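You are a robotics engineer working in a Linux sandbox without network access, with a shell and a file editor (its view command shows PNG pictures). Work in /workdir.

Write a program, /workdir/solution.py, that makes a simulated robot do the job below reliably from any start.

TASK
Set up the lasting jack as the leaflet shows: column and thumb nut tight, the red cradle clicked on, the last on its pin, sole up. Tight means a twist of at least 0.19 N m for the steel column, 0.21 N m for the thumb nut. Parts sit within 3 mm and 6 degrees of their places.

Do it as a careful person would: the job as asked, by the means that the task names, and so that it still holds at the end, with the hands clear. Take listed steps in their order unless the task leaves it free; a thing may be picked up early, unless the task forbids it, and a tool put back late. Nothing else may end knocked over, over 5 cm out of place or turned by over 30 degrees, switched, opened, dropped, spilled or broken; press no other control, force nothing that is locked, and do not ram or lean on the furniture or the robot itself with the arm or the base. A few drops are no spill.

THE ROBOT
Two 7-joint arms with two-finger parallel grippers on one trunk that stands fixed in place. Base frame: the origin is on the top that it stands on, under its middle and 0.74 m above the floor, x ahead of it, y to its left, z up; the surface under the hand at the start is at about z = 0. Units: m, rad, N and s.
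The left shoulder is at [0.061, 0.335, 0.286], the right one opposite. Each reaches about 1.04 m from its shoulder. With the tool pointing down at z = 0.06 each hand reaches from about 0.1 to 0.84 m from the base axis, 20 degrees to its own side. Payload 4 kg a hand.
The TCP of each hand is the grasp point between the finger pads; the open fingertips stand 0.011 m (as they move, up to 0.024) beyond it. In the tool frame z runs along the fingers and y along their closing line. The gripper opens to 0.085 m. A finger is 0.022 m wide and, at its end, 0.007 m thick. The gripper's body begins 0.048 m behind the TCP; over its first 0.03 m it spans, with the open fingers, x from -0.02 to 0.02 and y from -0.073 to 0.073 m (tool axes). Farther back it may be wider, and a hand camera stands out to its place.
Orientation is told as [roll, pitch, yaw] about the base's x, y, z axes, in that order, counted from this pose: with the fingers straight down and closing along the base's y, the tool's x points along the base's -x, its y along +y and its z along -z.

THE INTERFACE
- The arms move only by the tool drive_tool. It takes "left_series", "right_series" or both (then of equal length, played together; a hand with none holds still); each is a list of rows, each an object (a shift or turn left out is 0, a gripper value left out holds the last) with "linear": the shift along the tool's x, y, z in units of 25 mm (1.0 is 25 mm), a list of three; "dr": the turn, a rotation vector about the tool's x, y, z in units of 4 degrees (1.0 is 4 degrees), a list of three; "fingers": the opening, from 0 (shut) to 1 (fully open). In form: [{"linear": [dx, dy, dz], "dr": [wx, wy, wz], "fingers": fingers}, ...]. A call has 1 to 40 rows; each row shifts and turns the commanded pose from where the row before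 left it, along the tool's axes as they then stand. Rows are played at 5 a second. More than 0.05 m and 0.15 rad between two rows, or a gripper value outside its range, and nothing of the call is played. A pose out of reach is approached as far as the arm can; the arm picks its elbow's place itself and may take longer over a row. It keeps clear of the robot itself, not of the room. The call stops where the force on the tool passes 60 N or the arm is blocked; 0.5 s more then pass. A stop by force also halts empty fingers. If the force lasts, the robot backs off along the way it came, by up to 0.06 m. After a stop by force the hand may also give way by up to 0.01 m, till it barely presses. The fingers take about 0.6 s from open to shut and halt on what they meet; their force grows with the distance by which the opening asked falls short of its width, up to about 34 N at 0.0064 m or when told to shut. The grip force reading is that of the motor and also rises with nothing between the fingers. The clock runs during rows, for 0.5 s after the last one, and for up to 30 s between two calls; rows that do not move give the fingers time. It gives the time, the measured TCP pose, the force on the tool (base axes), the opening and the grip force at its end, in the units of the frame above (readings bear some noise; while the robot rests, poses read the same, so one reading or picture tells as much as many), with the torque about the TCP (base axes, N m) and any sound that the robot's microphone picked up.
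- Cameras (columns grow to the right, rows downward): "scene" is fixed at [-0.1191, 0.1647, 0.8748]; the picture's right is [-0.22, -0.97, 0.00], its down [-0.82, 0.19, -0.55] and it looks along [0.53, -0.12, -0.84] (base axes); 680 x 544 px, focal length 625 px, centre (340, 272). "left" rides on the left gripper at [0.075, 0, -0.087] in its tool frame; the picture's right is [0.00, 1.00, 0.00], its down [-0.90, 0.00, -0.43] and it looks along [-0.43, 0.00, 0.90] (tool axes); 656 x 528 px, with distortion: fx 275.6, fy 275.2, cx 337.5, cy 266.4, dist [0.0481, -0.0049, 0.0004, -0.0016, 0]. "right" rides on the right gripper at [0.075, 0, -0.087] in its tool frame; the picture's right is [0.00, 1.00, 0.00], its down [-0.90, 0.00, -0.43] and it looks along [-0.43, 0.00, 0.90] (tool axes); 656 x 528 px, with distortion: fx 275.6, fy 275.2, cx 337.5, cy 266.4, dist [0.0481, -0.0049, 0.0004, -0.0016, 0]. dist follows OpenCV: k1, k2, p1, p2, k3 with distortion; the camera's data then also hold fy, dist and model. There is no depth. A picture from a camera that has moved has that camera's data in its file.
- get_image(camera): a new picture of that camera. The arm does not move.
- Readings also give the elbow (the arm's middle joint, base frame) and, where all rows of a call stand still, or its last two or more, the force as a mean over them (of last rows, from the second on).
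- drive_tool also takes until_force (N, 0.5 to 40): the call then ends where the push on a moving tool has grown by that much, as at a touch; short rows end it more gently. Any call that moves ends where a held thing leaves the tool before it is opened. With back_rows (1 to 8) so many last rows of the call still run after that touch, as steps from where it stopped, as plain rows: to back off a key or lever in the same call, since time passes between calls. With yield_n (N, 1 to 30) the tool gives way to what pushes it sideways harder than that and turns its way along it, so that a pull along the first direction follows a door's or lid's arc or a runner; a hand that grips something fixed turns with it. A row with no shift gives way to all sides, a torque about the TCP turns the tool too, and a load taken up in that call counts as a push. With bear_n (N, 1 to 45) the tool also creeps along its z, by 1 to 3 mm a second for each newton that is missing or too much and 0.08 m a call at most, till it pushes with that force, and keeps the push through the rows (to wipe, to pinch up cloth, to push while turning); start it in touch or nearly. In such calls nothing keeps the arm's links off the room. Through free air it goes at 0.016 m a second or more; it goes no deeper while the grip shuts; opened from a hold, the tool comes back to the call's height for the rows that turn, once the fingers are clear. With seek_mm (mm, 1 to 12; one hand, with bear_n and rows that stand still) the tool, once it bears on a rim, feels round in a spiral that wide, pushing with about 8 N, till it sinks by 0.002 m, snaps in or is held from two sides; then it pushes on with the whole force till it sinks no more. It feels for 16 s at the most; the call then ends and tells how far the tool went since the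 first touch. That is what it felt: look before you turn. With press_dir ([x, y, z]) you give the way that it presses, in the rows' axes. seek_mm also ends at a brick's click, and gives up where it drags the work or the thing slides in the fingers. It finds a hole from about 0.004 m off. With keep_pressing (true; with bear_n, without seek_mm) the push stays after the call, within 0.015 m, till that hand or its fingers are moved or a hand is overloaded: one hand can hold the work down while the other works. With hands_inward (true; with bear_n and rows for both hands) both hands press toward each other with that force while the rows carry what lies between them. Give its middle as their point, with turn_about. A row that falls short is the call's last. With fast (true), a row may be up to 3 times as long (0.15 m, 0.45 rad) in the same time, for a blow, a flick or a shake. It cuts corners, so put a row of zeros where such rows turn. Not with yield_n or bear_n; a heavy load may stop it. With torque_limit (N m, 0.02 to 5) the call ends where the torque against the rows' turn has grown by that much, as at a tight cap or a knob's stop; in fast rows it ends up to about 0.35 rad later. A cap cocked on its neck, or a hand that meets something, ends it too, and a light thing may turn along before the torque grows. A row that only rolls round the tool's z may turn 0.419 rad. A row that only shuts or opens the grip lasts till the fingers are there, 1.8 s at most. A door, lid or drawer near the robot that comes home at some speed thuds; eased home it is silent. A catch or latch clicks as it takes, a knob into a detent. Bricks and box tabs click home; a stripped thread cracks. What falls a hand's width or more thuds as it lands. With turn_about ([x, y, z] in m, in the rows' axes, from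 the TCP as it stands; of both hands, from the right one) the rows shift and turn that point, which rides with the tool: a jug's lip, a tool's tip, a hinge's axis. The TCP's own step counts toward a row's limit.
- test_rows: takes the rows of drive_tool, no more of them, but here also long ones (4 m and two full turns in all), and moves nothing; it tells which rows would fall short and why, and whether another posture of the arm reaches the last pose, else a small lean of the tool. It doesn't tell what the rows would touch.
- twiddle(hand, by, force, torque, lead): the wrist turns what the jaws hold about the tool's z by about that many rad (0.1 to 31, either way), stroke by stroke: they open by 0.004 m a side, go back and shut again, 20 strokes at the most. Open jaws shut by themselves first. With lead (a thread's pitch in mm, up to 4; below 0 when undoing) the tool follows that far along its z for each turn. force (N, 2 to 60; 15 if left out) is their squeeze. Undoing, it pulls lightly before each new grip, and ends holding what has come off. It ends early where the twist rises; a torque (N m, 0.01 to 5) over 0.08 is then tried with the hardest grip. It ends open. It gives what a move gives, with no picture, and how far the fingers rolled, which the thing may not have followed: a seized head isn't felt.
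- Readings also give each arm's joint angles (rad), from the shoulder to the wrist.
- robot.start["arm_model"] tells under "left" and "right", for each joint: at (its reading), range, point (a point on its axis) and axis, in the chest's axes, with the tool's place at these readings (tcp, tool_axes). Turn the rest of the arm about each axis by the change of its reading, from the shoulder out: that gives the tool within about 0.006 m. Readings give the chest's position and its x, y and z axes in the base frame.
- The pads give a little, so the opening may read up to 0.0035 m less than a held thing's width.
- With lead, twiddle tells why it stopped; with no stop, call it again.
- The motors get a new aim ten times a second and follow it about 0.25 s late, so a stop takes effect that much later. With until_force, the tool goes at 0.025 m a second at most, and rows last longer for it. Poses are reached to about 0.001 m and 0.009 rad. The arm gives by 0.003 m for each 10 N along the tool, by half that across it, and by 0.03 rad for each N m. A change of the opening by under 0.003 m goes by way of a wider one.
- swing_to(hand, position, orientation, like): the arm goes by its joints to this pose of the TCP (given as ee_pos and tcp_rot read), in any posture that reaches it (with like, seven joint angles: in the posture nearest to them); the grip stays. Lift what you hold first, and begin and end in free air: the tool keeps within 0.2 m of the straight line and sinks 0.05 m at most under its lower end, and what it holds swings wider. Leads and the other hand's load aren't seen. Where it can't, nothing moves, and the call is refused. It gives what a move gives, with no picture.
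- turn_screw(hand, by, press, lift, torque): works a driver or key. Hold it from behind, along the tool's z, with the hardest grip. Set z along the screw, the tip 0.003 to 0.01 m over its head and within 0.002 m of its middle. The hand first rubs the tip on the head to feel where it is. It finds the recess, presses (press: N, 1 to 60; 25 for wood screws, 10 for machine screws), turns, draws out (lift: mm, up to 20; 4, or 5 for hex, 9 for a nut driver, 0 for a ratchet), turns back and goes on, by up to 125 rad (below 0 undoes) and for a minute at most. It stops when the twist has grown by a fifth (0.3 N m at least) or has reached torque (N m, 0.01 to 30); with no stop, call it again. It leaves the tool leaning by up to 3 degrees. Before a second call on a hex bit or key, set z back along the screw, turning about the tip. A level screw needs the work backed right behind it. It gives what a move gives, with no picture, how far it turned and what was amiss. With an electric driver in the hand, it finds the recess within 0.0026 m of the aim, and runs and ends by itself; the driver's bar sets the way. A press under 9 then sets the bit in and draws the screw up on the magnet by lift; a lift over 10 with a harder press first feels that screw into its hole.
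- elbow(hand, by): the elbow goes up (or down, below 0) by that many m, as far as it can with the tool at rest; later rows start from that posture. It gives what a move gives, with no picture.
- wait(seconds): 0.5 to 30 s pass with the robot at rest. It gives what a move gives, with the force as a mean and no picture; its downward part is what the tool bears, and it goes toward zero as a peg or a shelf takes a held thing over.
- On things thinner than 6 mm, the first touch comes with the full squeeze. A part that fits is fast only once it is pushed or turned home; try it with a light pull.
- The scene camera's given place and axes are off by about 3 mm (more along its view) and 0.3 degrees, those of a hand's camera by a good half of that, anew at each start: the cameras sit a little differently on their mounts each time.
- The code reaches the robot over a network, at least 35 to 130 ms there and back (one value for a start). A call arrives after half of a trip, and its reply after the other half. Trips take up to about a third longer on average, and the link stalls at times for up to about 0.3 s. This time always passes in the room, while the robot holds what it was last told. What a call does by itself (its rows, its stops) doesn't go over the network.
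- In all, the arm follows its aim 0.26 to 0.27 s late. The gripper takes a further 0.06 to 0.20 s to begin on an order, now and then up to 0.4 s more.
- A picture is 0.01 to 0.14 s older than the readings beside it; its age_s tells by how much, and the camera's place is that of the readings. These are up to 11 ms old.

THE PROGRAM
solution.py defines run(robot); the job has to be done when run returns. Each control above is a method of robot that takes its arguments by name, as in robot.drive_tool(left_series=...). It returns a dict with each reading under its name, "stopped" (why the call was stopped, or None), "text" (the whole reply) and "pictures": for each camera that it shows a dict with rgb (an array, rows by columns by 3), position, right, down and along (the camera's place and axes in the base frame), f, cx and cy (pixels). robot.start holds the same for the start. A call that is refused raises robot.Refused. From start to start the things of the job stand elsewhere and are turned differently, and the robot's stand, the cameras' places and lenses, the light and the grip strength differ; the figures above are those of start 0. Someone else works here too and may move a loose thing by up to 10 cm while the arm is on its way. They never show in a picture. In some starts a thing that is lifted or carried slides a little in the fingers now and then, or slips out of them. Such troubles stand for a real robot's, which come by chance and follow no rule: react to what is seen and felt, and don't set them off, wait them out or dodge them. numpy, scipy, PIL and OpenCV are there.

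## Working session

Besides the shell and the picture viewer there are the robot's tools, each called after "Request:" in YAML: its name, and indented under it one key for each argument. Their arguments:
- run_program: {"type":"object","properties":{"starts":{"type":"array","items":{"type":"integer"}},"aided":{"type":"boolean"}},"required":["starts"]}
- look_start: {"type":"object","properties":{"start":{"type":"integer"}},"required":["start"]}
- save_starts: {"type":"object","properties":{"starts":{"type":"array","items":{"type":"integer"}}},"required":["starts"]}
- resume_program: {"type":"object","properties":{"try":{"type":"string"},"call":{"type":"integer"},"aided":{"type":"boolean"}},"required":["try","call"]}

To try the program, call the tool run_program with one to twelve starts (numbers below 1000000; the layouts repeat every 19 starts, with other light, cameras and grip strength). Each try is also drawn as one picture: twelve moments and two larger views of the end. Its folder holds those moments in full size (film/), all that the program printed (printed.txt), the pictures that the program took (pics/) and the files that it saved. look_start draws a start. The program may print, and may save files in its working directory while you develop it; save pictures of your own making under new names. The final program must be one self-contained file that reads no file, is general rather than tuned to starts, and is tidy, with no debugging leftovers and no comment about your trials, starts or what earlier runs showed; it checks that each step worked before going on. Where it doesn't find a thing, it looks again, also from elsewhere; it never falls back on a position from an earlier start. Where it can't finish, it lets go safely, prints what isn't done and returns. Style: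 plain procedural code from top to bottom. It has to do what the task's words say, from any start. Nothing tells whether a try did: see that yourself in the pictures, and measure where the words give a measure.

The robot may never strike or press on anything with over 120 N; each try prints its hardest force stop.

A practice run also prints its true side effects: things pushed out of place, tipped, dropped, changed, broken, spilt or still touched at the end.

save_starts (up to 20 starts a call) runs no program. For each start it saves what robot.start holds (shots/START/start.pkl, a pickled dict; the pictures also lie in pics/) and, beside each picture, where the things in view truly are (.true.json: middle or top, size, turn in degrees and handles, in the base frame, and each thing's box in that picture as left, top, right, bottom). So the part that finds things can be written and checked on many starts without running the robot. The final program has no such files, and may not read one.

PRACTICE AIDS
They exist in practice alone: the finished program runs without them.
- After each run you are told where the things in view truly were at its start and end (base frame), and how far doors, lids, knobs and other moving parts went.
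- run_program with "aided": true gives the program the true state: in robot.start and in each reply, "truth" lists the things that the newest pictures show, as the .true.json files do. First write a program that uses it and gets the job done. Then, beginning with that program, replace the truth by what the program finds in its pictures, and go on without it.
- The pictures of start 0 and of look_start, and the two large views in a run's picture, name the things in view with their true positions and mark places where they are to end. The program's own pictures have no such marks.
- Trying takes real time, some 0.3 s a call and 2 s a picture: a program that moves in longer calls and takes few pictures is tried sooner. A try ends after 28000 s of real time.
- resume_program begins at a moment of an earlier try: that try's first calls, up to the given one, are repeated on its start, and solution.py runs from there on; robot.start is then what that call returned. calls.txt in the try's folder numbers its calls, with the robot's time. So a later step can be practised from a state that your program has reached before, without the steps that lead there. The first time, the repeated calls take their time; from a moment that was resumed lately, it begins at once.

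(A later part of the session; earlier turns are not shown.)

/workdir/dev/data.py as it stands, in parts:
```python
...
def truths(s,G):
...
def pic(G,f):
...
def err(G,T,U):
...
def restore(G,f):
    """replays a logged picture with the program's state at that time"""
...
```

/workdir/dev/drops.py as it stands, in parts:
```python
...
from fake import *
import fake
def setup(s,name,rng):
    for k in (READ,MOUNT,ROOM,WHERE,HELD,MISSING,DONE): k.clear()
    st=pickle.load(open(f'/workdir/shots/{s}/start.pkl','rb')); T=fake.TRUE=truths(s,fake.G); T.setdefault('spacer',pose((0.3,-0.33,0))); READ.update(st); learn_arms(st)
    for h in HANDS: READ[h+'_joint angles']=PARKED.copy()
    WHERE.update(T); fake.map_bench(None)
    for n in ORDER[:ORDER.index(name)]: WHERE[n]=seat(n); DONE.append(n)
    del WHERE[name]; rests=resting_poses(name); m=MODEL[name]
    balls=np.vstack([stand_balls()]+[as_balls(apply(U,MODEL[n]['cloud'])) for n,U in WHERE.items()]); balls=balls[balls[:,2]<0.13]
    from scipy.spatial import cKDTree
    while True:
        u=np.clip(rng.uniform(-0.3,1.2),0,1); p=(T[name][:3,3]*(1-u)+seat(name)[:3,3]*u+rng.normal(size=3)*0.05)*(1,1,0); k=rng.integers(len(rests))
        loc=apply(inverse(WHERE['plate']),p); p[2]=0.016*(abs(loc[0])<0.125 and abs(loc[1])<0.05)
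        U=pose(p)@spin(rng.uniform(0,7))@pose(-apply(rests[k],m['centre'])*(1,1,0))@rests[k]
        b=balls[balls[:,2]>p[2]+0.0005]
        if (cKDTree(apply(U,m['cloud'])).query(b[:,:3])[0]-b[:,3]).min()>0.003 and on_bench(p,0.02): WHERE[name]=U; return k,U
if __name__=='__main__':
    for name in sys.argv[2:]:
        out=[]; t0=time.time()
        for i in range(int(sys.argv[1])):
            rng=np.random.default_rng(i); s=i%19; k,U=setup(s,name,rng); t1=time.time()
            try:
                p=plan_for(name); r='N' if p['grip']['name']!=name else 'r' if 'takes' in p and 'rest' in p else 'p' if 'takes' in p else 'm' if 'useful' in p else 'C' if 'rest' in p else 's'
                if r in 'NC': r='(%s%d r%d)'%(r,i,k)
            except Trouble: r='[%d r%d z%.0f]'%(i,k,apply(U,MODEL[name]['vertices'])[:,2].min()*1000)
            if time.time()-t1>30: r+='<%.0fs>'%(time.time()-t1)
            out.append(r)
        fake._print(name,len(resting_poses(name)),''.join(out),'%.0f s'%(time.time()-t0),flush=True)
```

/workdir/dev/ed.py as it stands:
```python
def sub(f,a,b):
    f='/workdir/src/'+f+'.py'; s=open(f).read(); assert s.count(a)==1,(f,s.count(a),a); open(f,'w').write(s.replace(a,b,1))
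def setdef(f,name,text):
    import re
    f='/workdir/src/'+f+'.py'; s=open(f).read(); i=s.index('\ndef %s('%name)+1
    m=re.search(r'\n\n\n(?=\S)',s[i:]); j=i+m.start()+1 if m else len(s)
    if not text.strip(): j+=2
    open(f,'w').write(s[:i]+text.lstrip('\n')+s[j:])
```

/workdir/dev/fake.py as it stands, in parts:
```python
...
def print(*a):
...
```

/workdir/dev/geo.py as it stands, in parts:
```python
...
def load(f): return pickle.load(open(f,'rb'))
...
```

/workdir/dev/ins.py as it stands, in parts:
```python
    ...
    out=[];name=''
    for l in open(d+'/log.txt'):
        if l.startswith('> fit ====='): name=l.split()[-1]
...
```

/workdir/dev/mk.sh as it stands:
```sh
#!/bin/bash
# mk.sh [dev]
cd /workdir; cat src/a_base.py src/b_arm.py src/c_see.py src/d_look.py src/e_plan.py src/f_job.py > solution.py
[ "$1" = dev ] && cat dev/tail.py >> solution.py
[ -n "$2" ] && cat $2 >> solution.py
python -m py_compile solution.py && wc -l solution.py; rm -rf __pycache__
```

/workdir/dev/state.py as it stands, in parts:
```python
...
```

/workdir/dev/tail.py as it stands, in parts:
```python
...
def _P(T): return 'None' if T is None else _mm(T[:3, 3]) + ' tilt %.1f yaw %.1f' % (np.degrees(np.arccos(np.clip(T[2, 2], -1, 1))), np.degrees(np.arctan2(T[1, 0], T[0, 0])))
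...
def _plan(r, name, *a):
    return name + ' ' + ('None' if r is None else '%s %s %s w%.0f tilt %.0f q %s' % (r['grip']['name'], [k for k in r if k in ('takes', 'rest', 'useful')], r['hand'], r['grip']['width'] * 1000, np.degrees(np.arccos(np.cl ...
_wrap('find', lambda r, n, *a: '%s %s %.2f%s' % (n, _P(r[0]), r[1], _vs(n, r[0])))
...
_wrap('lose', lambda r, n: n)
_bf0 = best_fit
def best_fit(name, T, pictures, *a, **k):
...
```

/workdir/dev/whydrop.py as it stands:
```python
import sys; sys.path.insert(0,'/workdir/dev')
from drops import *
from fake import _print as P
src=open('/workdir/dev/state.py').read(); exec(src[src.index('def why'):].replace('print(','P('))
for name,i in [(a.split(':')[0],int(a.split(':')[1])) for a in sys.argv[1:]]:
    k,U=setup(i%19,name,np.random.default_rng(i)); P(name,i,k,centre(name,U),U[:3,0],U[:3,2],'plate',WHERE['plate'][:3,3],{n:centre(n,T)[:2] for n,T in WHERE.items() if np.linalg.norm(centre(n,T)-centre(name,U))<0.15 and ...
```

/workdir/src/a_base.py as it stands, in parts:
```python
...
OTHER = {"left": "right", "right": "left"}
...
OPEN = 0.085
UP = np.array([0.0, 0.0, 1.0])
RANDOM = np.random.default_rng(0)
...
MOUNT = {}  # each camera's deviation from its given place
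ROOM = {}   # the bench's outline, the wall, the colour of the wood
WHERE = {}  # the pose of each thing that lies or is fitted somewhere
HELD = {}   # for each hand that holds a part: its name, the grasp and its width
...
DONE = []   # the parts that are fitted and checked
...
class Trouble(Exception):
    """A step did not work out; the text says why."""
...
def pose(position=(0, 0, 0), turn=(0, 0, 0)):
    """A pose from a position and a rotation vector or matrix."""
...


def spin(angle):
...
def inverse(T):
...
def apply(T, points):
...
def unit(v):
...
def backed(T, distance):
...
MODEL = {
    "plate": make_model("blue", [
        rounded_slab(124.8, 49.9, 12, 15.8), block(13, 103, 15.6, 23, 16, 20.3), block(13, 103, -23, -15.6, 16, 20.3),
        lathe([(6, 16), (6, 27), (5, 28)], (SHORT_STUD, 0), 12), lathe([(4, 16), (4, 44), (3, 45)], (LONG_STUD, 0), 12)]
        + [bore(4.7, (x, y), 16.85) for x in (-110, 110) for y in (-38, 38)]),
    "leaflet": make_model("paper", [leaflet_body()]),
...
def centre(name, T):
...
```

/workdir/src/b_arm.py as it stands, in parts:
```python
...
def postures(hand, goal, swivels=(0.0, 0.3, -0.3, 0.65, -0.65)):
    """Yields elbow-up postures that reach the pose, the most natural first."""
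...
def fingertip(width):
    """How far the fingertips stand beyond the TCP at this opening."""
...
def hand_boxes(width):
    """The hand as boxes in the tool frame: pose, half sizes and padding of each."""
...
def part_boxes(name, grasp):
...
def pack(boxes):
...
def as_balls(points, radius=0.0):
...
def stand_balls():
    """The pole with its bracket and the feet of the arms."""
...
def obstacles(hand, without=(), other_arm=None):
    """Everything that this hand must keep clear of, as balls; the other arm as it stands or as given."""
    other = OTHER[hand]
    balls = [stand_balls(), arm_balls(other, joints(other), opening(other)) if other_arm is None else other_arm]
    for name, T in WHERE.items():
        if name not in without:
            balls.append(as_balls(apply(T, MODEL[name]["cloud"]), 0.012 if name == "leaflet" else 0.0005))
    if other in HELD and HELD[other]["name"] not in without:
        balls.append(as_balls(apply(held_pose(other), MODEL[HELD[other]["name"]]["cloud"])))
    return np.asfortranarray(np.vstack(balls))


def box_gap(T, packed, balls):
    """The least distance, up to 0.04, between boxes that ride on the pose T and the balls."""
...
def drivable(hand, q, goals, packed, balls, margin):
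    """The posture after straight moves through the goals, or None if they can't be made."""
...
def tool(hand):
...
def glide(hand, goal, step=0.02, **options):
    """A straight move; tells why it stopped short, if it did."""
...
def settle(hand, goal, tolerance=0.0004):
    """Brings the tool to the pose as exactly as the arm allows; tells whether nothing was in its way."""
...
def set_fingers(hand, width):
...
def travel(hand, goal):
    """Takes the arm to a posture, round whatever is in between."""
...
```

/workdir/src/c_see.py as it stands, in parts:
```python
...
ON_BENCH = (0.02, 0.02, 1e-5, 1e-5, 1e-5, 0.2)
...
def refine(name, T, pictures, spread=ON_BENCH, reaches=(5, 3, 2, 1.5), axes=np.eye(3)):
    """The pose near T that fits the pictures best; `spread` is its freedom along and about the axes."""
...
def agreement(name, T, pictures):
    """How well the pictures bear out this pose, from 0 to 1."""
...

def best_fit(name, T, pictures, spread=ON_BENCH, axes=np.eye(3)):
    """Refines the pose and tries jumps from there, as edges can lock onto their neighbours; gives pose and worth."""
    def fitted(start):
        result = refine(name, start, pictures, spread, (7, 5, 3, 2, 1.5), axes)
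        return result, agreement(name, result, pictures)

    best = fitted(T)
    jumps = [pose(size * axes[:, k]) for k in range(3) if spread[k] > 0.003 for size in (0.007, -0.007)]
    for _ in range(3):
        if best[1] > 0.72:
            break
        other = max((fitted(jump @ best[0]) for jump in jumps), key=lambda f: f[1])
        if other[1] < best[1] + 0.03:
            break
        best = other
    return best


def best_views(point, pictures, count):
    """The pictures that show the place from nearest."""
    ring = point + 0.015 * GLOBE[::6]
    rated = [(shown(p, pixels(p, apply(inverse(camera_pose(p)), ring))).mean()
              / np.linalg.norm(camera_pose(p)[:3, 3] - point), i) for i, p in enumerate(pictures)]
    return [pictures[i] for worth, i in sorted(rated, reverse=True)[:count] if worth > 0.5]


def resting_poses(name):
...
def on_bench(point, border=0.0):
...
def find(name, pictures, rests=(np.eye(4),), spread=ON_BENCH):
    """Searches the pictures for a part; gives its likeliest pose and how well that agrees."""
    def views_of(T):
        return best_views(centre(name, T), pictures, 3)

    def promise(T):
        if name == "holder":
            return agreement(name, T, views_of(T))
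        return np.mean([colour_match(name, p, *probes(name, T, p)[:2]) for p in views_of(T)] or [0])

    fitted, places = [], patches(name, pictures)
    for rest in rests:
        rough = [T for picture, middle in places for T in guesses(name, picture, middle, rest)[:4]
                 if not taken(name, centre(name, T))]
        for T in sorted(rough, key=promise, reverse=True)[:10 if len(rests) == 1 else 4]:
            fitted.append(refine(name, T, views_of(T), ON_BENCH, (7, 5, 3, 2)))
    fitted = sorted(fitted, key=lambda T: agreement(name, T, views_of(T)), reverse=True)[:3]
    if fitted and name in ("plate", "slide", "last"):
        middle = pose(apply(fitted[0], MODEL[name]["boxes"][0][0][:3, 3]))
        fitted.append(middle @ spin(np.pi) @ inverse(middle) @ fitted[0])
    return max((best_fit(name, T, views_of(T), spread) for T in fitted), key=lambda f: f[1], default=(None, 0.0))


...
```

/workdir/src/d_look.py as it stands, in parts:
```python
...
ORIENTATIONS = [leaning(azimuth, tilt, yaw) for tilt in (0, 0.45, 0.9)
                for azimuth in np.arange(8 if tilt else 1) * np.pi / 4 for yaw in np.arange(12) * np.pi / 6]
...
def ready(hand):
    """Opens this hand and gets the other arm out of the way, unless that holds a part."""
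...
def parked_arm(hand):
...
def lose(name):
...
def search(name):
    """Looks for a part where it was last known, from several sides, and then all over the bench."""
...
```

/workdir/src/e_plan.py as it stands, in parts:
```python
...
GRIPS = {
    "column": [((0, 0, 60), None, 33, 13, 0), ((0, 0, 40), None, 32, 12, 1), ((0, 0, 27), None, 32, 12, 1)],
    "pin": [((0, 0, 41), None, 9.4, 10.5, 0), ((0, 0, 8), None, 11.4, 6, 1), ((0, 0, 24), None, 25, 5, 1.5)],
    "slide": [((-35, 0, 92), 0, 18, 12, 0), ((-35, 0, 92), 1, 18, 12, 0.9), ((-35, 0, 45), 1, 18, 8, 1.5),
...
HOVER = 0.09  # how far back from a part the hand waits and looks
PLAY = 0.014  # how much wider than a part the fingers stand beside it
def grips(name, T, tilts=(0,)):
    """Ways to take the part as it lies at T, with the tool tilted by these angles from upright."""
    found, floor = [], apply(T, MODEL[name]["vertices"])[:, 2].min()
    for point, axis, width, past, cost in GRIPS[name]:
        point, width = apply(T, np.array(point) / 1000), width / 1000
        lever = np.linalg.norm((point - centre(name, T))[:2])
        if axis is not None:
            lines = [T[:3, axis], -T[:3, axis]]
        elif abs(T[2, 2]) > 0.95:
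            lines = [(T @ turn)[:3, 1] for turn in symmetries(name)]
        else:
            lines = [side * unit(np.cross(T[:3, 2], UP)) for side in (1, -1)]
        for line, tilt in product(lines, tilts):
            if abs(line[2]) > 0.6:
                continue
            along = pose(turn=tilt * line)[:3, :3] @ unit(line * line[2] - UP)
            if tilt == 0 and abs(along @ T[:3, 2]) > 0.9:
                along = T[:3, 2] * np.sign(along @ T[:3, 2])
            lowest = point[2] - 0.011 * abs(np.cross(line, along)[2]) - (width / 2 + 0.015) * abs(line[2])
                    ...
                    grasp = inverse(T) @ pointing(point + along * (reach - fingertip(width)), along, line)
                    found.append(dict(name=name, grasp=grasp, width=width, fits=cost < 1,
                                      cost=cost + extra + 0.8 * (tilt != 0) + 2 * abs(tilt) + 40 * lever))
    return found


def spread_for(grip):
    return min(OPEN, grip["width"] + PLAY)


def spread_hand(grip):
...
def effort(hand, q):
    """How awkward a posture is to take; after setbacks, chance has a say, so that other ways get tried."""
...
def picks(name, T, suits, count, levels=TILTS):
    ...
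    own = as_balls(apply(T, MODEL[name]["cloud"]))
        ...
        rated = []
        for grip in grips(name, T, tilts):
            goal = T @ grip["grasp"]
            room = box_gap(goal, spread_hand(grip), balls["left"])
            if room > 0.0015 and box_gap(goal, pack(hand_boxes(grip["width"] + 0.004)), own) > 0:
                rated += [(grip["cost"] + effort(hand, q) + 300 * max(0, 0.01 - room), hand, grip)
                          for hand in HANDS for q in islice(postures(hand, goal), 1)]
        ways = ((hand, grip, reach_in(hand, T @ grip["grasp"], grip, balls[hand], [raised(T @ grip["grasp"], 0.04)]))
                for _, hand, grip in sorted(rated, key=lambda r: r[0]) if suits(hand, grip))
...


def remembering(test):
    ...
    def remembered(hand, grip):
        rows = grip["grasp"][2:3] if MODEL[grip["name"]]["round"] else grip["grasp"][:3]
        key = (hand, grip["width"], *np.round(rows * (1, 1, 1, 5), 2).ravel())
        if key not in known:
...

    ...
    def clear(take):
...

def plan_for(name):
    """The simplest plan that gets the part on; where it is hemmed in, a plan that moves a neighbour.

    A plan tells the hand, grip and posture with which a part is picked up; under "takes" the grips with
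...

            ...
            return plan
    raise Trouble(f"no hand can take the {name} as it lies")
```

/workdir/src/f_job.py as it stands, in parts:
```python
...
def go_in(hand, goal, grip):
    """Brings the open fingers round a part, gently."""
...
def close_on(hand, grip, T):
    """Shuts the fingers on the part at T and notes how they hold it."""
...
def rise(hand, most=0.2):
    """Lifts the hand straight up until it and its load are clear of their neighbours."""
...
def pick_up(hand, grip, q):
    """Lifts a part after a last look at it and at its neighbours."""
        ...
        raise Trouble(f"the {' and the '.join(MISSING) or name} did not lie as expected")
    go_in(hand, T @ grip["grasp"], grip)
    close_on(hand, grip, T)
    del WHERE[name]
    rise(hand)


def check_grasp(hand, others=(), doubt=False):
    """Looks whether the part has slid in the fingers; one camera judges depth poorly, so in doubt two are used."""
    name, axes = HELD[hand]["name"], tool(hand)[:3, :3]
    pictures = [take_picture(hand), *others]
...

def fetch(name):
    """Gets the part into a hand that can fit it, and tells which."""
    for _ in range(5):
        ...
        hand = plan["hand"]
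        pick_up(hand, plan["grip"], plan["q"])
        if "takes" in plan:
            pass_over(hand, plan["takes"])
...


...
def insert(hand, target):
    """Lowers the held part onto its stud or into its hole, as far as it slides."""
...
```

```bash
cd /workdir; python - <<'E'
import sys; sys.path.insert(0,'dev')
from ed import *
setdef('c_see','best_fit','''
def best_fit(name, T, pictures, spread=ON_BENCH, axes=np.eye(3)):
    """Refines the pose and tries jumps from there, as edges can lock onto their neighbours; gives pose and worth."""
    def fitted(start):
        result = refine(name, start, pictures, spread, (7, 5, 3, 2, 1.5), axes)
        return result, agreement(name, result, pictures)

    def jumps(start):
        found = [pose(size * axes[:, k]) for k in range(3) if spread[k] > 0.003 for size in (0.007, -0.007)]
        if spread is ON_BENCH and MODEL[name]["size"] > 0.1:
            # A long part may also have been matched end for end, or too far along.
            middle = pose(apply(start, MODEL[name]["boxes"][0][0][:3, 3]))
            found += [pose(size * start[:3, 0] * (1, 1, 0)) @ middle @ spin(turn) @ inverse(middle)
                      for size in (0, 0.017, -0.017) for turn in (0, np.pi) if size or turn]
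        return [jump @ start for jump in found]

    best = fitted(T)
    for _ in range(3):
        if best[1] > 0.72:
            break
        other = max(map(fitted, jumps(best[0])), key=lambda f: f[1])
        if other[1] < best[1] + 0.03:
            break
        best = other
    return best
''')
sub('c_see','''    if fitted and name in ("plate", "slide", "last"):
        middle = pose(apply(fitted[0], MODEL[name]["boxes"][0][0][:3, 3]))
        fitted.append(middle @ spin(np.pi) @ inverse(middle) @ fitted[0])
''','')
E
cat > /tmp/t.py <<'E'
exec(open('/workdir/dev/state.py').read()); cv2.setNumThreads(1)
for d in sorted(glob.glob('/workdir/runs/02[23]_start*')+glob.glob('/workdir/runs/015_start*'))[int(sys.argv[1])::2]:
    s=int(d.split('start')[1]); L=open(d+'/log.txt').read(); n=L[:L.index('< calibrate')].count('PIC v')
    restore(G,f'{d}/v{n:03d}.pkl'); TT=truths(s,G); plate=WHERE['plate']; leaf=WHERE['leaflet']; WHERE.clear(); DONE.clear(); HELD.clear(); M=dict(MOUNT); MOUNT.clear(); bench=ROOM.pop('bench')
    P=[pic(G,f'{d}/v{k:03d}.pkl') for k in range(9)]; t0=time.time(); T,w=find('plate',P); out='plate %s %.2f %.0fs'%(err(G,T,plate),w,time.time()-t0)
    WHERE.update(plate=plate,leaflet=leaf); MOUNT.update(M); ROOM['bench']=bench
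    P=[pic(G,f'{d}/v{k:03d}.pkl') for k in range(n)]
    for name in ('last','slide'):
        t0=time.time(); T,w=find(name,P); WHERE[name]=T; out+=' | %s %s %.2f %.0fs'%(name,err(G,T,TT[name]),w,time.time()-t0)
    print(d[-11:],out,flush=True)
E
(python /tmp/t.py 0 > /tmp/o0 2>&1 &  python /tmp/t.py 1 > /tmp/o1 2>&1; wait); cat /tmp/o0 /tmp/o1
```

```text
/015_start0 plate  -1.1   1.7  -0.0    0.2 0.50 15s | last   0.5   0.4  -0.0   -0.8 0.80 2s | slide   0.6   0.4  -0.0   -0.4 0.75 9s
015_start10 plate  -2.3   1.6   0.0   -0.3 0.52 10s | last   0.5  -0.2   0.0   -0.4 0.78 3s | slide  -0.6   0.2  -0.0   -0.2 0.78 12s
/015_start2 plate  -0.6   1.1  -0.0   -0.0 0.52 12s | last  -1.3   0.3   0.0    0.2 0.79 2s | slide  -0.2  -0.4   0.0    0.2 0.77 13s
/015_start5 plate   1.5  -1.2   0.0    0.1 0.50 13s | last   0.6   0.3   0.0   -0.5 0.83 3s | slide 272.4 -89.4  -0.0   85.6 0.76 15s
/022_start4 plate   0.5   0.9  -0.0   -0.1 0.52 12s | last   0.6  -0.7   0.0   -0.1 0.84 2s | slide   0.6   0.1  -0.0    0.0 0.73 14s
023_start10 plate  -2.4   1.5   0.0   -0.3 0.52 13s | last   0.3   0.0  -0.0   -0.5 0.78 3s | slide  -0.5   0.1  -0.0   -0.3 0.77 12s
023_start12 plate   3.0  -0.6  -0.0   -0.0 0.48 12s | last  -0.5   1.0   0.0    0.6 0.85 2s | slide  -0.3   0.2  -0.0    0.0 0.81 15s
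023_start14 plate  -0.5   1.0   0.0   -0.2 0.52 14s | last  -0.5   0.2   0.0    0.3 0.70 6s | slide   0.5   0.2   0.0   -0.0 0.73 10s
023_start16 plate  -2.4  -1.1  -0.0    0.1 0.46 13s | last   0.1  -0.4  -0.0   -0.6 0.83 4s | slide  -0.4   0.5  -0.0   -0.7 0.72 12s
023_start18 plate   1.6   3.4  -0.0   -0.0 0.52 15s | last  -0.9   0.2  -0.0   -0.4 0.71 4s | slide  -0.6  -0.4  -0.0    0.5 0.75 11s
/023_start8 plate   0.4   1.3  -0.0   -0.1 0.53 9s | last   0.5  -0.5   0.0   -0.6 0.83 2s | slide   0.1  -0.1   0.0    0.4 0.73 11s
/015_start1 plate  -0.8  -0.5   0.0   -0.1 0.48 11s | last  -0.6   0.2   0.0    0.8 0.87 3s | slide  -1.0   0.2  -0.0   -0.3 0.73 15s
015_start13 plate   0.3  -1.0   0.0    0.0 0.51 12s | last  -0.7   0.9   0.0   -0.0 0.80 2s | slide  -0.3   0.1  -0.0    0.1 0.75 11s
/015_start3 plate  -0.0  -0.7  -0.0   -0.0 0.53 12s | last  -0.9   0.8  -0.0    0.2 0.86 2s | slide   0.6   0.4  -0.0    0.3 0.77 14s
/015_start6 plate  -0.9  -1.1  -0.0    0.2 0.49 14s | last  -1.6   0.2  -0.0    0.0 0.81 3s | slide  -0.1  -0.4  -0.0    0.3 0.72 13s
/022_start9 plate  -0.6   1.4  -0.0    0.1 0.53 10s | last  -1.5   1.7  -0.0   -0.3 0.76 2s | slide  -0.5   0.5  -0.0    0.4 0.72 11s
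023_start11 plate   0.6   0.7  -0.0   -0.2 0.49 14s | last  -1.0   0.4  -0.0   -0.2 0.81 4s | slide   0.8  -0.8   0.0   -0.5 0.78 11s
023_start13 plate   0.3  -1.0  -0.0    0.0 0.51 13s | last  -0.9   0.6   0.0    0.0 0.80 2s | slide  -0.3   0.4   0.0    0.1 0.77 11s
023_start15 plate   2.0   1.5  -0.0   -0.2 0.50 12s | last  -1.2   1.7  -0.0   -0.2 0.81 2s | slide   0.9   0.7  -0.0    0.1 0.71 14s
023_start17 plate  -0.0  -3.2  -0.0   -0.1 0.49 12s | last  -0.2   0.5  -0.0    0.3 0.83 2s | slide   0.3  -0.3   0.0   -0.1 0.77 13s
/023_start7 plate   0.7  -0.6   0.0   -0.0 0.49 11s | last   0.6  -0.7   0.0   -0.6 0.77 2s | slide   0.5   0.6  -0.0   -0.1 0.77 11s
```

```bash
cd /workdir; python - <<'E'
import sys; sys.path.insert(0,'dev')
from ed import *
sub('e_plan','''    "column": [((0, 0, 60), None, 33, 13, 0), ((0, 0, 40), None, 32, 12, 1), ((0, 0, 27), None, 32, 12, 1)],
    "pin": [((0, 0, 41), None, 9.4, 10.5, 0), ((0, 0, 8), None, 11.4, 6, 1), ((0, 0, 24), None, 25, 5, 1.5)],''',
'''    "column": [((0, 0, 60), None, 33, 13, 0), ((0, 0, 40), None, 32, 12, 1), ((0, 0, 27), None, 32, 12, 1),
               ((0, 0, 37.5), 2, 75, 12, 3)],
    "pin": [((0, 0, 41), None, 9.4, 10.5, 0), ((0, 0, 8), None, 11.4, 6, 1), ((0, 0, 24), None, 25, 5, 1.5),
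            ((0, 0, 26), 2, 52, 7, 3)],''')
sub('e_plan','''found.append(dict(name=name, grasp=grasp, width=width, fits=cost < 1,
                                      cost=cost''','''found.append(dict(name=name, grasp=grasp, width=width, play=PLAY, fits=cost < 1,
                                      cost=cost''')
sub('e_plan','''def spread_for(grip):
    return min(OPEN, grip["width"] + PLAY)
''','''def variants(grip, T):
    """The grip, and for tight places the same with less play and off to either side along the pads."""
    aside = unit(np.cross((T @ grip["grasp"])[:3, 1], UP)) @ T[:3, :3]
    narrow = dict(grip, play=PLAY / 2, cost=grip["cost"] + 1)
    return [grip, narrow] + [dict(narrow, grasp=pose(shift * aside) @ grip["grasp"], fits=False)
                             for shift in (0.006, -0.006)]


def spread_for(grip):
    return min(OPEN, grip["width"] + grip["play"])
''')
sub('e_plan','''        for grip in grips(name, T, tilts):
            goal = T @ grip["grasp"]
            room = box_gap(goal, spread_hand(grip), balls["left"])
            if room > 0.0015 and box_gap(goal, pack(hand_boxes(grip["width"] + 0.004)), own) > 0:
                rated += [(grip["cost"] + effort(hand, q) + 300 * max(0, 0.01 - room), hand, grip)
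                          for hand in HANDS for q in islice(postures(hand, goal), 1)]
''','''        for plain in grips(name, T, tilts):
            for grip in variants(plain, T):
                goal = T @ grip["grasp"]
                room = box_gap(goal, spread_hand(grip), balls["left"])
                if room > 0.0015 and box_gap(goal, pack(hand_boxes(grip["width"] + 0.004)), own) > 0:
                    rated += [(grip["cost"] + effort(hand, q) + 300 * max(0, 0.01 - room), hand, grip)
                              for hand in HANDS for q in islice(postures(hand, goal), 1)]
                if not -0.009 < room < 0.004:
                    break
''')
sub('e_plan','''key = (hand, grip["width"], *np.round''','''key = (hand, grip["width"], grip["play"], grip["fits"], *np.round''')
sub('f_job','''    go_in(hand, T @ grip["grasp"], grip)
    close_on(hand, grip, T)
    del WHERE[name]
    rise(hand)
''','''    try:
        go_in(hand, T @ grip["grasp"], grip)
        close_on(hand, grip, T)
    except Trouble:
        lose(name)
        raise
    del WHERE[name]
    rise(hand)
''')
p='dev/drops.py'; s=open(p).read()
s=s.replace("""on_bench(p,0.02): WHERE[name]=U; return k,U""","""on_bench(p,0.02):
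            if ADJ:
                if p[2]>0: continue
                a=rng.uniform(0,7); d=np.array([np.cos(a),np.sin(a),0])
                if m['round'] and abs(U[2,2])<0.5: d=unit(np.cross(U[:3,2],UP))*np.sign(np.cos(a))
                V=U; tree=cKDTree(np.vstack([m['cloud'],m['skin'],m['vertices']])); gone=0
                while gone<0.15:
                    g=(tree.query(apply(inverse(V),b[:,:3]))[0]-b[:,3]).min()
                    if g<0.0015: break
                    st=max(0.0005,g-0.0015); V=pose(d*st)@V; gone+=st
                else: continue
                U=V
            WHERE[name]=U; return k,U""").replace("import fake\n","import fake\nADJ=os.environ.get('ADJ')\n")
open(p,'w').write(s)
E
(ADJ=1 timeout 570 python dev/drops.py 30 pin spacer > /tmp/o0 2>&1 & ADJ=1 timeout 570 python dev/drops.py 30 column nut cradle > /tmp/o1 2>&1; wait); cat /tmp/o0 /tmp/o1
```

```text
pin 4 sm[2 r2 z0]s(C4 r1)p<33s>pspms[11 r1 z0]p<33s>smpmpp(C19 r1)(C20 r1)pmm(N24 r2)spps[29 r2 z0] 337 s
spacer 2 [0 r1 z-0]s[2 r1 z-0]m(C4 r1)ssmsmss(C12 r1)s[14 r0 z0]s(C16 r1)(N17 r1)(C18 r1)s(N20 r1)(C21 r1)ms[24 r0 z0]m[26 r1 z-0](N27 r1)(C28 r1)[29 r1 z-0] 98 s
column 3 ssmp<40s>ssmsp<37s>psp<35s>mssmpsp<44s>mpspspsp<46s>pms 435 s
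```

```bash
cd /workdir; cat > /tmp/w.py <<'E'
import sys; sys.path.insert(0,'/workdir/dev')
from drops import *
from fake import _print as P
from scipy.spatial import cKDTree
for name,i in [(a.split(':')[0],int(a.split(':')[1])) for a in sys.argv[1:]]:
    k,U=setup(i%19,name,np.random.default_rng(i)); c=centre(name,U)
    D={n:cKDTree(apply(T,MODEL[n]['cloud'])).query(apply(U,MODEL[name]['cloud']))[0].min() for n,T in WHERE.items() if n!=name}
    S=stand_balls(); D['stand']=(cKDTree(apply(U,MODEL[name]['cloud'])).query(S[:,:3])[0]-S[:,3]).min()
    P(name,i,k,c,'axis',U[:3,2],'in plate',apply(inverse(WHERE['plate']),c),{n:round(d*1000) for n,d in D.items() if d<0.05})
E
ADJ=1 python /tmp/w.py pin:2 pin:11 pin:29 pin:4 pin:19 pin:20 pin:24 spacer:0 spacer:2 spacer:14 spacer:24 spacer:26 spacer:29 spacer:4 spacer:12 spacer:17 spacer:20 spacer:27
```

```text
pin 2 2 [0.3  0.1  0.01] axis [-0.12 -0.94  0.32] in plate [-0.05  0.06  0.01] {'column': 41, 'plate': 1}
pin 11 1 [0.51 0.11 0.01] axis [-0.08  1.    0.  ] in plate [-0.01  0.22  0.01] {'leaflet': 1}
pin 29 2 [0.1  0.28 0.01] axis [0.66 0.68 0.32] in plate [-0.18 -0.09  0.01] {'stand': 1}
pin 4 1 [0.11 0.3  0.01] axis [-0.59 -0.8   0.  ] in plate [-0.25 -0.13  0.01] {'stand': 1}
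pin 19 1 [0.67 0.01 0.01] axis [0.98 0.18 0.  ] in plate [-0.22  0.05  0.01] {'holder': 1}
pin 20 1 [0.3  0.14 0.01] axis [1.   0.02 0.  ] in plate [-0.14  0.01  0.01] {'column': 35, 'plate': 2}
pin 24 2 [0.17 0.22 0.01] axis [-0.76  0.56  0.32] in plate [-0.12 -0.07  0.01] {'last': 19, 'column': 44, 'plate': 1}
spacer 0 1 [0.32 0.05 0.01] axis [-0.87 -0.49  0.  ] in plate [0.13 0.01 0.01] {'slide': 20, 'plate': 2}
spacer 2 1 [0.3  0.01 0.01] axis [0.92 0.39 0.  ] in plate [0.04 0.06 0.01] {'slide': 36, 'plate': 1}
spacer 14 0 [ 0.35 -0.04  0.  ] axis [0. 0. 1.] in plate [0.04 0.21 0.  ] {'leaflet': 1}
spacer 24 0 [ 0.46 -0.21  0.  ] axis [0. 0. 1.] in plate [0.31 0.22 0.  ] {'leaflet': 1}
spacer 26 1 [0.33 0.12 0.01] axis [-0.55 -0.83  0.  ] in plate [ 0.12 -0.06  0.01] {'slide': 35, 'plate': 1}
spacer 29 1 [0.13 0.09 0.01] axis [ 0.87 -0.49  0.  ] in plate [ 0.01 -0.06  0.01] {'slide': 37, 'plate': 2}
spacer 4 1 [ 0.23 -0.09  0.01] axis [0.96 0.28 0.  ] in plate [ 0.14 -0.01  0.01] {'slide': 18, 'plate': 2}
spacer 12 1 [ 0.34 -0.03  0.01] axis [0.57 0.82 0.  ] in plate [0.13 0.05 0.01] {'slide': 35, 'plate': 2}
spacer 17 1 [0.18 0.14 0.01] axis [-0.81  0.59  0.  ] in plate [-0.04 -0.11  0.01] {'last': 2, 'plate': 48}
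spacer 20 1 [ 0.23 -0.04  0.01] axis [ 0.81 -0.58  0.  ] in plate [ 0.04 -0.06  0.01] {'slide': 36, 'plate': 2}
spacer 27 1 [ 0.23 -0.03  0.01] axis [ 0.9  -0.43  0.  ] in plate [ 0.13 -0.06  0.01] {'slide': 35, 'cradle': 8, 'plate': 1}
```

```bash
cd /workdir; cat > dev/falls.py <<'E'
exec(open('/workdir/dev/state.py').read())
from scipy.spatial import cKDTree
for d in sorted(sum((glob.glob(f'/workdir/runs/{a}_start*') for a in sys.argv[1:]),[])):
    L=open(d+'/log.txt').read().split('\n'); pend=None; lastp=None
    for i,l in enumerate(L):
        m=re.search(r' p\[(\S+) (\S+) (\S+)\]',l)
        if m and l.startswith('   #'): lastp=np.array(m.groups(),float)
        m=re.search(r'!! fit TROUBLE the (\w+) slipped',l)
        if m: pend=(m.group(1),lastp,L[i-1].split()[1])
        if pend and l.startswith('< search '+pend[0]):
            v=[x for x in L[i:] if 'PIC v' in x]
            n=pend[0]; out=''
            if v:
                restore(G,d+'/'+v[0].split()[-1]+'.pkl')
                if n in WHERE:
                    U=WHERE[n]; t=cKDTree(apply(U,MODEL[n]['cloud'])); D={o:t.query(apply(T,MODEL[o]['cloud']))[0].min() for o,T in WHERE.items() if o!=n}
                    S=stand_balls(); D['stand']=(t.query(S[:,:3])[0]-S[:,3]).min(); o=min(D,key=D.get); out='%s %.0f'%(o,D[o]*1000)
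            print(d[-11:],n,'in',pend[2],'hand',pend[1].round(),l.split(n)[1][:48],out); pend=None
    m=re.search(r'leaflet \[(\S+) (\S+) \S+\] tilt \S+ yaw (\S+)','\n'.join(L))
E
python dev/falls.py 013 014 015 021 022 023; grep -h "map_bench" runs/023*/log.txt | sed 's/.*leaflet//' ; grep -ho "leaflet middle [^;]*" runs/023*/*.txt | head
```

```text
/014_start3 column in travel hand [290.  76. 138.] [291.5 69.6 31.9] tilt 89.5 yaw 20.8 | err [-0.4 plate 1
/014_start6 column in pick_up hand [375. 196. 110.] [377.6 128.6 15.9] tilt 89.5 yaw -177.5 | err [0 plate 19
/014_start6 spacer in pick_up hand [ 115. -189.   65.] [115.6 -183.2 9.1] tilt 91.7 yaw 100.4 | err [-0 stand 101
/014_start6 spacer in pass_over hand [128. -58. 141.] [136.1 -83.9 9.0] tilt 180.0 yaw 0.0 | err [0.1  nut 99
015_start13 pin in pick_up hand [751.   3.  94.] [764.6 20.8 5.4] tilt 71.4 yaw -13.9 | err [-0.9 last 44
015_start13 last in pass_over hand [373. 197. 372.] [147.0 189.2 32.4] tilt 108.8 yaw -150.6 | err [ 
/015_start2 nut in put_down hand [  18. -210.  247.] [31.2 -261.2 18.0] tilt 180.0 yaw 0.0 | err [-0. stand 14
/015_start2 cradle in pick_up hand [ 180. -135.   59.] [177.4 -137.1 -0.0] tilt 0.0 yaw -115.1 | err [- plate 54
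/015_start2 last in pick_up hand [162. 220.  55.] [158.2 266.5 0.0] tilt 0.0 yaw -92.0 | err [-0.0 stand 26
/015_start5 pin in pick_up hand [175. 209.  92.] [176.5 210.4 0.0] tilt 0.0 yaw 0.0 | err [-0.5 0 plate 4
/015_start6 spacer in pick_up hand [ 114. -190.   67.] [116.4 -187.3 -0.0] tilt 0.0 yaw -0.0 | err [0.4 stand 96
/015_start6 last in pass_over hand [388. 367. 145.] [404.0 493.8 -0.0] tilt 0.0 yaw -14.6 | err [-0. leaflet 76
/021_start9 column in travel hand [290. 276. 138.] [320.6 270.1 16.0] tilt 0.0 yaw 0.0 | err [-0.4  plate 0
023_start11 column in pick_up hand [257. 303. 110.] [258.2 300.6 0.0] tilt 0.0 yaw -0.0 | err [0.2 - plate 60
023_start11 spacer in travel hand [186.   5.  82.] [152.4 10.3 0.0] tilt 0.0 yaw -0.0 | err [0.4 0. plate 75
023_start12 spacer in insert hand [290.  12.  64.] [290.0 12.1 25.7] tilt 0.0 yaw -90.0 | err [-0.0 slide 1
023_start13 last in pass_over hand [870.  16. 180.] [876.5 8.4 0.0] tilt 0.0 yaw -139.8 | err [-0.0  holder 102
023_start18 cradle in put_down hand [836. -45. 109.] [826.6 -38.8 11.0] tilt 90.0 yaw 136.8 | err [0. leaflet 204
023_start18 last in pass_over hand [ 217. -101.  163.] [175.2 -139.7 0.0] tilt 0.0 yaw -54.6 | err [-0. holder 78
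023_start18 last in pass_over hand [  25. -124.  337.] [1.4 -198.0 32.4] tilt 108.8 yaw -20.6 | err [-0 stand 42
023_start18 last in pick_up hand [ -39. -220.  113.] [-4.6 -181.5 32.4] tilt 108.8 yaw -25.6 | err [0 stand 54
023_start18 last in pick_up hand [  26. -216.  147.] [41.2 -180.8 32.5] tilt 111.4 yaw -44.7 | err [- stand 40
/023_start7 pin in travel hand [539.  53. 182.] [711.8 -90.2 12.4] tilt 90.0 yaw 72.2 | err [0.0 
/023_start8 cradle in pick_up hand [ 220. -125.   67.] [220.0 -126.0 -0.0] tilt 0.0 yaw -67.3 | err [0. plate 80
 [530.1 -26.5 0.0] tilt 0.0 yaw -90.6 cpu 1.1
 [622.0 191.2 -0.0] tilt 0.0 yaw -95.8 cpu 1.2
 [621.5 58.5 -0.0] tilt 0.0 yaw -99.0 cpu 1.2
 [470.5 -288.8 -0.0] tilt 0.0 yaw 175.1 cpu 1.3
 [478.9 66.7 -0.0] tilt 0.0 yaw -97.8 cpu 1.3
 [628.7 144.3 -0.0] tilt 0.0 yaw -87.8 cpu 1.1
 [630.2 215.8 -0.0] tilt 0.0 yaw -88.3 cpu 1.4
 [628.6 199.7 0.0] tilt 0.0 yaw -80.9 cpu 1.4
 [553.4 274.8 -0.0] tilt 0.0 yaw -0.5 cpu 1.1
 [472.3 -278.0 0.0] tilt 0.0 yaw 174.7 cpu 1.2
 [593.5 -10.7 -0.0] tilt 0.0 yaw -72.3 cpu 1.4
```

```bash
cd /workdir; python - <<'E'
import sys; sys.path.insert(0,'dev')
from ed import *
sub('e_plan','''def plan_for(name):
    """The simplest plan that gets the part on; where it is hemmed in, a plan that moves a neighbour.
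''','''def nudging(name):
    """How shut fingers can push a part that no hand can take into the open: hand, posture and poses, or None."""
    T, shut = WHERE[name], pack(hand_boxes(0.0))
    cloud, middle, body = apply(T, MODEL[name]["cloud"]), centre(name, T), pack(part_boxes(name, np.eye(4)))
    balls = {hand: obstacles(hand, (name,), parked_arm(OTHER[hand])) for hand in HANDS}
    rated = []
    for heading, aside in product(np.arange(16) * np.pi / 8, (0, 0.007, -0.007)):
        way, across = spin(heading)[:3, 0], spin(heading)[:3, 1]
        rooms = [box_gap(pose(far * way) @ T, body, balls["left"]) for far in (0, 0.02, 0.04, 0.06)]
        if min(rooms) < min(0, rooms[0]) - 0.001 or not on_bench(middle + 0.06 * way, 0.08):
            continue
        tip = middle + (((cloud - middle) @ way).min() - 0.017) * way + aside * across
        for R in ORIENTATIONS[:108]:
            tip[2] = cloud[:, 2].min() + 0.003 + 0.014 * np.hypot(*R[:2, 2])
            start = pose(tip) @ backed(R, fingertip(0.0))
            room = min(box_gap(pose(far * way) @ start, shut, balls["left"]) for far in (0, 0.035, 0.07))
            if room > 0.002 and box_gap(start, shut, as_balls(cloud)) > 0.002:
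                cost = R[2, 2] * 3 + 40 * abs(aside) - 40 * rooms[-1] - 50 * min(room, 0.01) + 0.5 * RANDOM.random()
                rated.append((cost, [start, pose(0.07 * way) @ start, backed(pose(0.065 * way) @ start, HOVER)]))
    for (_, poses), hand in product(sorted(rated, key=lambda r: r[0])[:200], HANDS):
        for q in islice(postures(hand, backed(poses[0], HOVER)), 2):
            if drivable(hand, q, poses, shut, balls[hand], 0.0015) is not None:
                return dict(hand=hand, q=q, nudge=poses)
    return None


def plan_for(name):
    """The simplest plan that gets the part on; where it is hemmed in, one that moves a neighbour or nudges it.
''')
sub('e_plan','''    raise Trouble(f"no hand can take the {name} as it lies")''','''    plan = nudging(name)
    if plan is None:
        raise Trouble(f"no hand can take the {name} as it lies")
    return plan''')
sub('f_job','''def fetch(name):
''','''def nudge(name, hand, q, poses):
    """Pushes a part along the bench with shut fingers and looks where it has come to lie."""
    ready(hand)
    set_fingers(hand, 0)
    travel(hand, q)
    start, end, away = poses
    if settle(hand, start, 0.001):
        glide(hand, end, until_force=6)
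    glide(hand, pose(tool(hand)[:3, 3] - end[:3, 3]) @ away)
    lose(name)
    search(name)


def fetch(name):
''')
sub('f_job','''        pick_up(hand, plan["grip"], plan["q"])
        if "takes"''','''        if "nudge" in plan:
            nudge(name, hand, plan["q"], plan["nudge"])
            continue
        pick_up(hand, plan["grip"], plan["q"])
        if "takes"''')
sub('b_arm','0.012 if name == "leaflet"','0.009 if name == "leaflet"')
p='dev/drops.py'; s=open(p).read()
s=s.replace("r='N' if p['grip']","r='U' if 'nudge' in p else 'N' if p['grip']").replace("if r in 'NC'","if r in 'NCU'")
open(p,'w').write(s)
p='dev/tail.py'; s=open(p).read()
s=s.replace("""    return name + ' ' + ('None' if r is None""","""    if 'nudge' in r: return 'NUDGE %s %s -> %s' % (r['hand'], _P(r['nudge'][0]), _P(r['nudge'][1]))
    return name + ' ' + ('None' if r is None""")
open(p,'w').write(s)
E
cat > /tmp/w2.py <<'E'
import sys; sys.path.insert(0,'/workdir/dev')
from drops import *
from fake import _print as P
for name,i in [(a.split(':')[0],int(a.split(':')[1])) for a in sys.argv[1:]]:
    k,U=setup(i%19,name,np.random.default_rng(i)); t0=time.time(); p=nudging(name)
    P(name,i,None if p is None else (p['hand'],p['nudge'][0][:3,3]-centre(name,U),p['nudge'][0][:3,2],unit(p['nudge'][1][:3,3]-p['nudge'][0][:3,3])),'%.0fs'%(time.time()-t0))
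E
ADJ=1 python /tmp/w2.py pin:2 pin:11 pin:29 pin:4 pin:24 spacer:0 spacer:2 spacer:14 spacer:24 spacer:26 spacer:29 spacer:4
```

```text
pin 2 ('left', array([0.01, 0.04, 0.01]), array([ 0.,  0., -1.]), array([ 0., -1.,  0.])) 42s
pin 11 None 10s
pin 29 ('right', array([0.04, 0.02, 0.02]), array([-0.31,  0.31, -0.9 ]), array([-0.71, -0.71,  0.  ])) 12s
pin 4 ('right', array([-0.02, -0.04,  0.02]), array([-0.31,  0.31, -0.9 ]), array([0.71, 0.71, 0.  ])) 5s
pin 24 None 37s
spacer 0 ('left', array([-0.02,  0.03,  0.02]), array([ 0.43,  0.  , -0.9 ]), array([ 0., -1.,  0.])) 21s
spacer 2 ('left', array([ 0.02, -0.03,  0.02]), array([-0.43,  0.  , -0.9 ]), array([0., 1., 0.])) 44s
spacer 14 ('left', array([-0.02, -0.03,  0.03]), array([ 0.43,  0.  , -0.9 ]), array([0., 1., 0.])) 15s
spacer 24 None 14s
spacer 26 ('right', array([0.03, 0.02, 0.02]), array([-0.  , -0.43, -0.9 ]), array([-1.,  0.,  0.])) 25s
spacer 29 None 56s
spacer 4 ('left', array([ 0.02, -0.01,  0.02]), array([ 0.  ,  0.43, -0.9 ]), array([-1.,  0.,  0.])) 23s
```

```bash
cd /workdir; sed -i 's/if min(rooms) < min(0, rooms\[0\]) - 0.001 or/if min(rooms) < min(0, rooms[0]) - 0.004 or/' src/e_plan.py; ADJ=1 python dev/whydrop.py pin:11 spacer:24 spacer:14;  ADJ=1 python /tmp/w2.py pin:11 pin:24 spacer:24 spacer:29
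```

```text
pin 11 1 [0.51 0.11 0.01] [ 0.99  0.08 -0.13] [-0.08  1.    0.  ] plate [0.29 0.1  0.  ] {}
(0, 0.1, -0.1, 0.2, -0.2) {'room': 60} -0.0102
(0.35, -0.35) {'room': 24} -0.0099
(0.5, -0.5, 0.65, -0.65) {'room': 32} -0.01
(0.8, -0.8) {'room': 16} -0.0076
(1.0, -1.0) {'room': 16} -0.0043
(1.2, -1.2) {'room': 16} -0.0037
spacer 24 0 [ 0.46 -0.21  0.  ] [-0.66 -0.75  0.  ] [0. 0. 1.] plate [0.24 0.1  0.  ] {}
(0, 0.1, -0.1, 0.2, -0.2) {'room': 120} -0.0105
(0.35, -0.35) {} -1
(0.5, -0.5, 0.65, -0.65) {} -1
(0.8, -0.8) {} -1
(1.0, -1.0) {} -1
(1.2, -1.2) {} -1
spacer 14 0 [ 0.35 -0.04  0.  ] [0.45 0.89 0.  ] [0. 0. 1.] plate [0.14 0.   0.  ] {}
(0, 0.1, -0.1, 0.2, -0.2) {'room': 120} -0.0008
(0.35, -0.35) {} -1
(0.5, -0.5, 0.65, -0.65) {} -1
(0.8, -0.8) {} -1
(1.0, -1.0) {} -1
(1.2, -1.2) {} -1
pin 11 None 18s
pin 24 None 39s
spacer 24 None 19s
spacer 29 None 91s
```

```bash
cd /workdir; grep -n "nudg" src/*.py | head; cat > /tmp/w3.py <<'E'
import sys; sys.path.insert(0,'/workdir/dev')
from drops import *
from fake import _print as P
for name,i in [(a.split(':')[0],int(a.split(':')[1])) for a in sys.argv[1:]]:
    k,U=setup(i%19,name,np.random.default_rng(i)); P(name,i,'in leaflet frame',apply(inverse(WHERE['leaflet']),centre(name,U)),'axis',U[:3,2]@WHERE['leaflet'][:3,:3])
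E
ADJ=1 python /tmp/w3.py pin:11 spacer:24 spacer:14
```

```text
src/c_see.py:155:    nudge = np.clip(0.5 * (before - after) / np.minimum(before - 2 * top + after, -1e-9), -0.5, 0.5)
src/c_see.py:156:    return steps[best] + 0.5 * nudge, ramp(top * peak[row, best], 0.03, 0.11)
src/e_plan.py:243:def nudging(name):
src/e_plan.py:265:                return dict(hand=hand, q=q, nudge=poses)
src/e_plan.py:270:    """The simplest plan that gets the part on; where it is hemmed in, one that moves a neighbour or nudges it.
src/e_plan.py:324:    plan = nudging(name)
src/f_job.py:153:def nudge(name, hand, q, poses):
src/f_job.py:171:        if "nudge" in plan:
src/f_job.py:172:            nudge(name, hand, plan["q"], plan["nudge"])
pin 11 in leaflet frame [ 0.09 -0.1   0.01] axis [-0.98 -0.19  0.  ]
spacer 24 in leaflet frame [ 0.18 -0.09  0.  ] axis [0. 0. 1.]
spacer 14 in leaflet frame [ 0.13 -0.11  0.  ] axis [0. 0. 1.]
```

```bash
cd /workdir; sed -i 's/    nudge = np.clip(0.5 \* (before/    finer = np.clip(0.5 * (before/; s/steps\[best\] + 0.5 \* nudge/steps[best] + 0.5 * finer/' src/c_see.py; head -20 dev/breakaway.py | cut -c1-200; sed -n '150,156p' runs/023_start7/calls.txt | cut -c1-120; ls runs/023_start7 | tail -5
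```

```text
import numpy as np
def run(robot):
    hand=min(('left','right'),key=lambda h:robot.start[h+'_ee_pos'][2])
    def d(rows,**k): return robot.drive_tool(**{hand+'_series':rows},**k)
    d([{'fingers':0.55},{},{}]); r=d([{'fingers':0},{},{},{}])
    out=[]
    for i in range(22):
        r=d([{'dr':[0,0,-0.2]},{},{}])
        out.append('%.1f:%.2f'%(np.degrees(r[hand+'_tcp_rot'][2]),r[hand+'_ft_torque'][2]))
    print(' '.join(out))
150 353.1 s drive_tool
151 353.2 s get_image
152 357.9 s swing_to
153 359.0 s drive_tool
154 359.1 s get_image
155 365.3 s drive_tool
156 366.9 s drive_tool
v016.pkl
v017.pkl
v018.pkl
v019.pkl
v020.pkl
```

```bash
cd /workdir; cat > dev/mkres.py <<'E'
"""mkres.py RUN_startK CALL [code]: dev build that goes on from the state logged at the last picture up to that call"""
import sys,glob,pickle,base64,os
import numpy as np
d='/workdir/runs/'+sys.argv[1]; n=int(sys.argv[2])
P=[pickle.load(open(f,'rb')) for f in sorted(glob.glob(d+'/v*.pkl'))]; p=[p for p in P if p['call']<=n][-1]
st=pickle.load(open(d+'/start.pkl','rb'))
blob=base64.b64encode(pickle.dumps((p['state'],{k:st[k] for k in ('arm_model','chest position')}))).decode()
print(p['call'],{k:list(p['state'][k]) for k in ('WHERE','HELD','MISSING','DONE')})
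open('/tmp/res.py','w').write('''
import base64 as _b64
_ST,_START=_pk.loads(_b64.b64decode(%r))
_la=learn_arms
def learn_arms(start): _la(_START)
def survey():
    for k,v in _ST.items():
        g=globals()[k]; (g.update if isinstance(g,dict) else g.extend)(v)
%s
'''%(blob,sys.argv[3] if len(sys.argv)>3 else ''))
os.system('/workdir/dev/mk.sh dev /tmp/res.py')
E
python dev/mkres.py 023_start7 154 "
ORDER=ORDER[:2]
_pf=plan_for; _once=[]
def plan_for(n):
    if not _once:
        _once.append(1); r=nudging(n); _log('NUDGE',r); return r
    return _pf(n)
"
```

```text
2095 solution.py
154 {'WHERE': ['plate', 'leaflet', 'last', 'cradle', 'slide', 'nut', 'spacer', 'holder', 'column'], 'HELD': [], 'MISSING': ['pin'], 'DONE': ['column']}
```

Request:
resume_program:
  try: "023_start7"
  call: 154
  aided: true

```text
start 7: the program ran to its end; ended at 604 s after 92 calls; force stops 0; side effects: none; picture: runs/024_start7/film.png
truly, at the start (base frame, m): brass pin middle [0.728, -0.17, 0.026], turned 163.0 degrees; toe slide middle [0.223, 0.012, 0.057], turned 5.0 degrees; black spacer middle [0.199, -0.093, 0.005], turned 57.0 degrees; green last middle [0.608, 0.185, 0.033], turned -84.0 degrees; steel column middle [0.432, 0.195, 0.038], turned -85.0 degrees; thumb nut middle [0.166, 0.198, 0.009], turned 177.0 degrees; toe cradle middle [0.427, -0.116, 0.011], turned -51.0 degrees; leaflet middle [0.471, -0.275, 0.133], turned 175.0 degrees; pin holder middle [0.68, -0.03, 0.008], turned -175.0 degrees
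truly, at the end (base frame, m): brass pin middle [0.525, 0.06, 0.097], turned 118.0 degrees; toe slide middle [0.223, 0.012, 0.057], turned 5.0 degrees; black spacer middle [0.199, -0.093, 0.005], turned 57.0 degrees; green last middle [0.608, 0.185, 0.033], turned -84.0 degrees; steel column middle [0.525, 0.06, 0.054], turned -100.0 degrees; thumb nut middle [0.166, 0.198, 0.009], turned 177.0 degrees; toe cradle middle [0.427, -0.116, 0.011], turned -51.0 degrees
Setback: the pin slipped out of the fingers.
Setback: the pin slipped out of the fingers.
The jack is set up.
```

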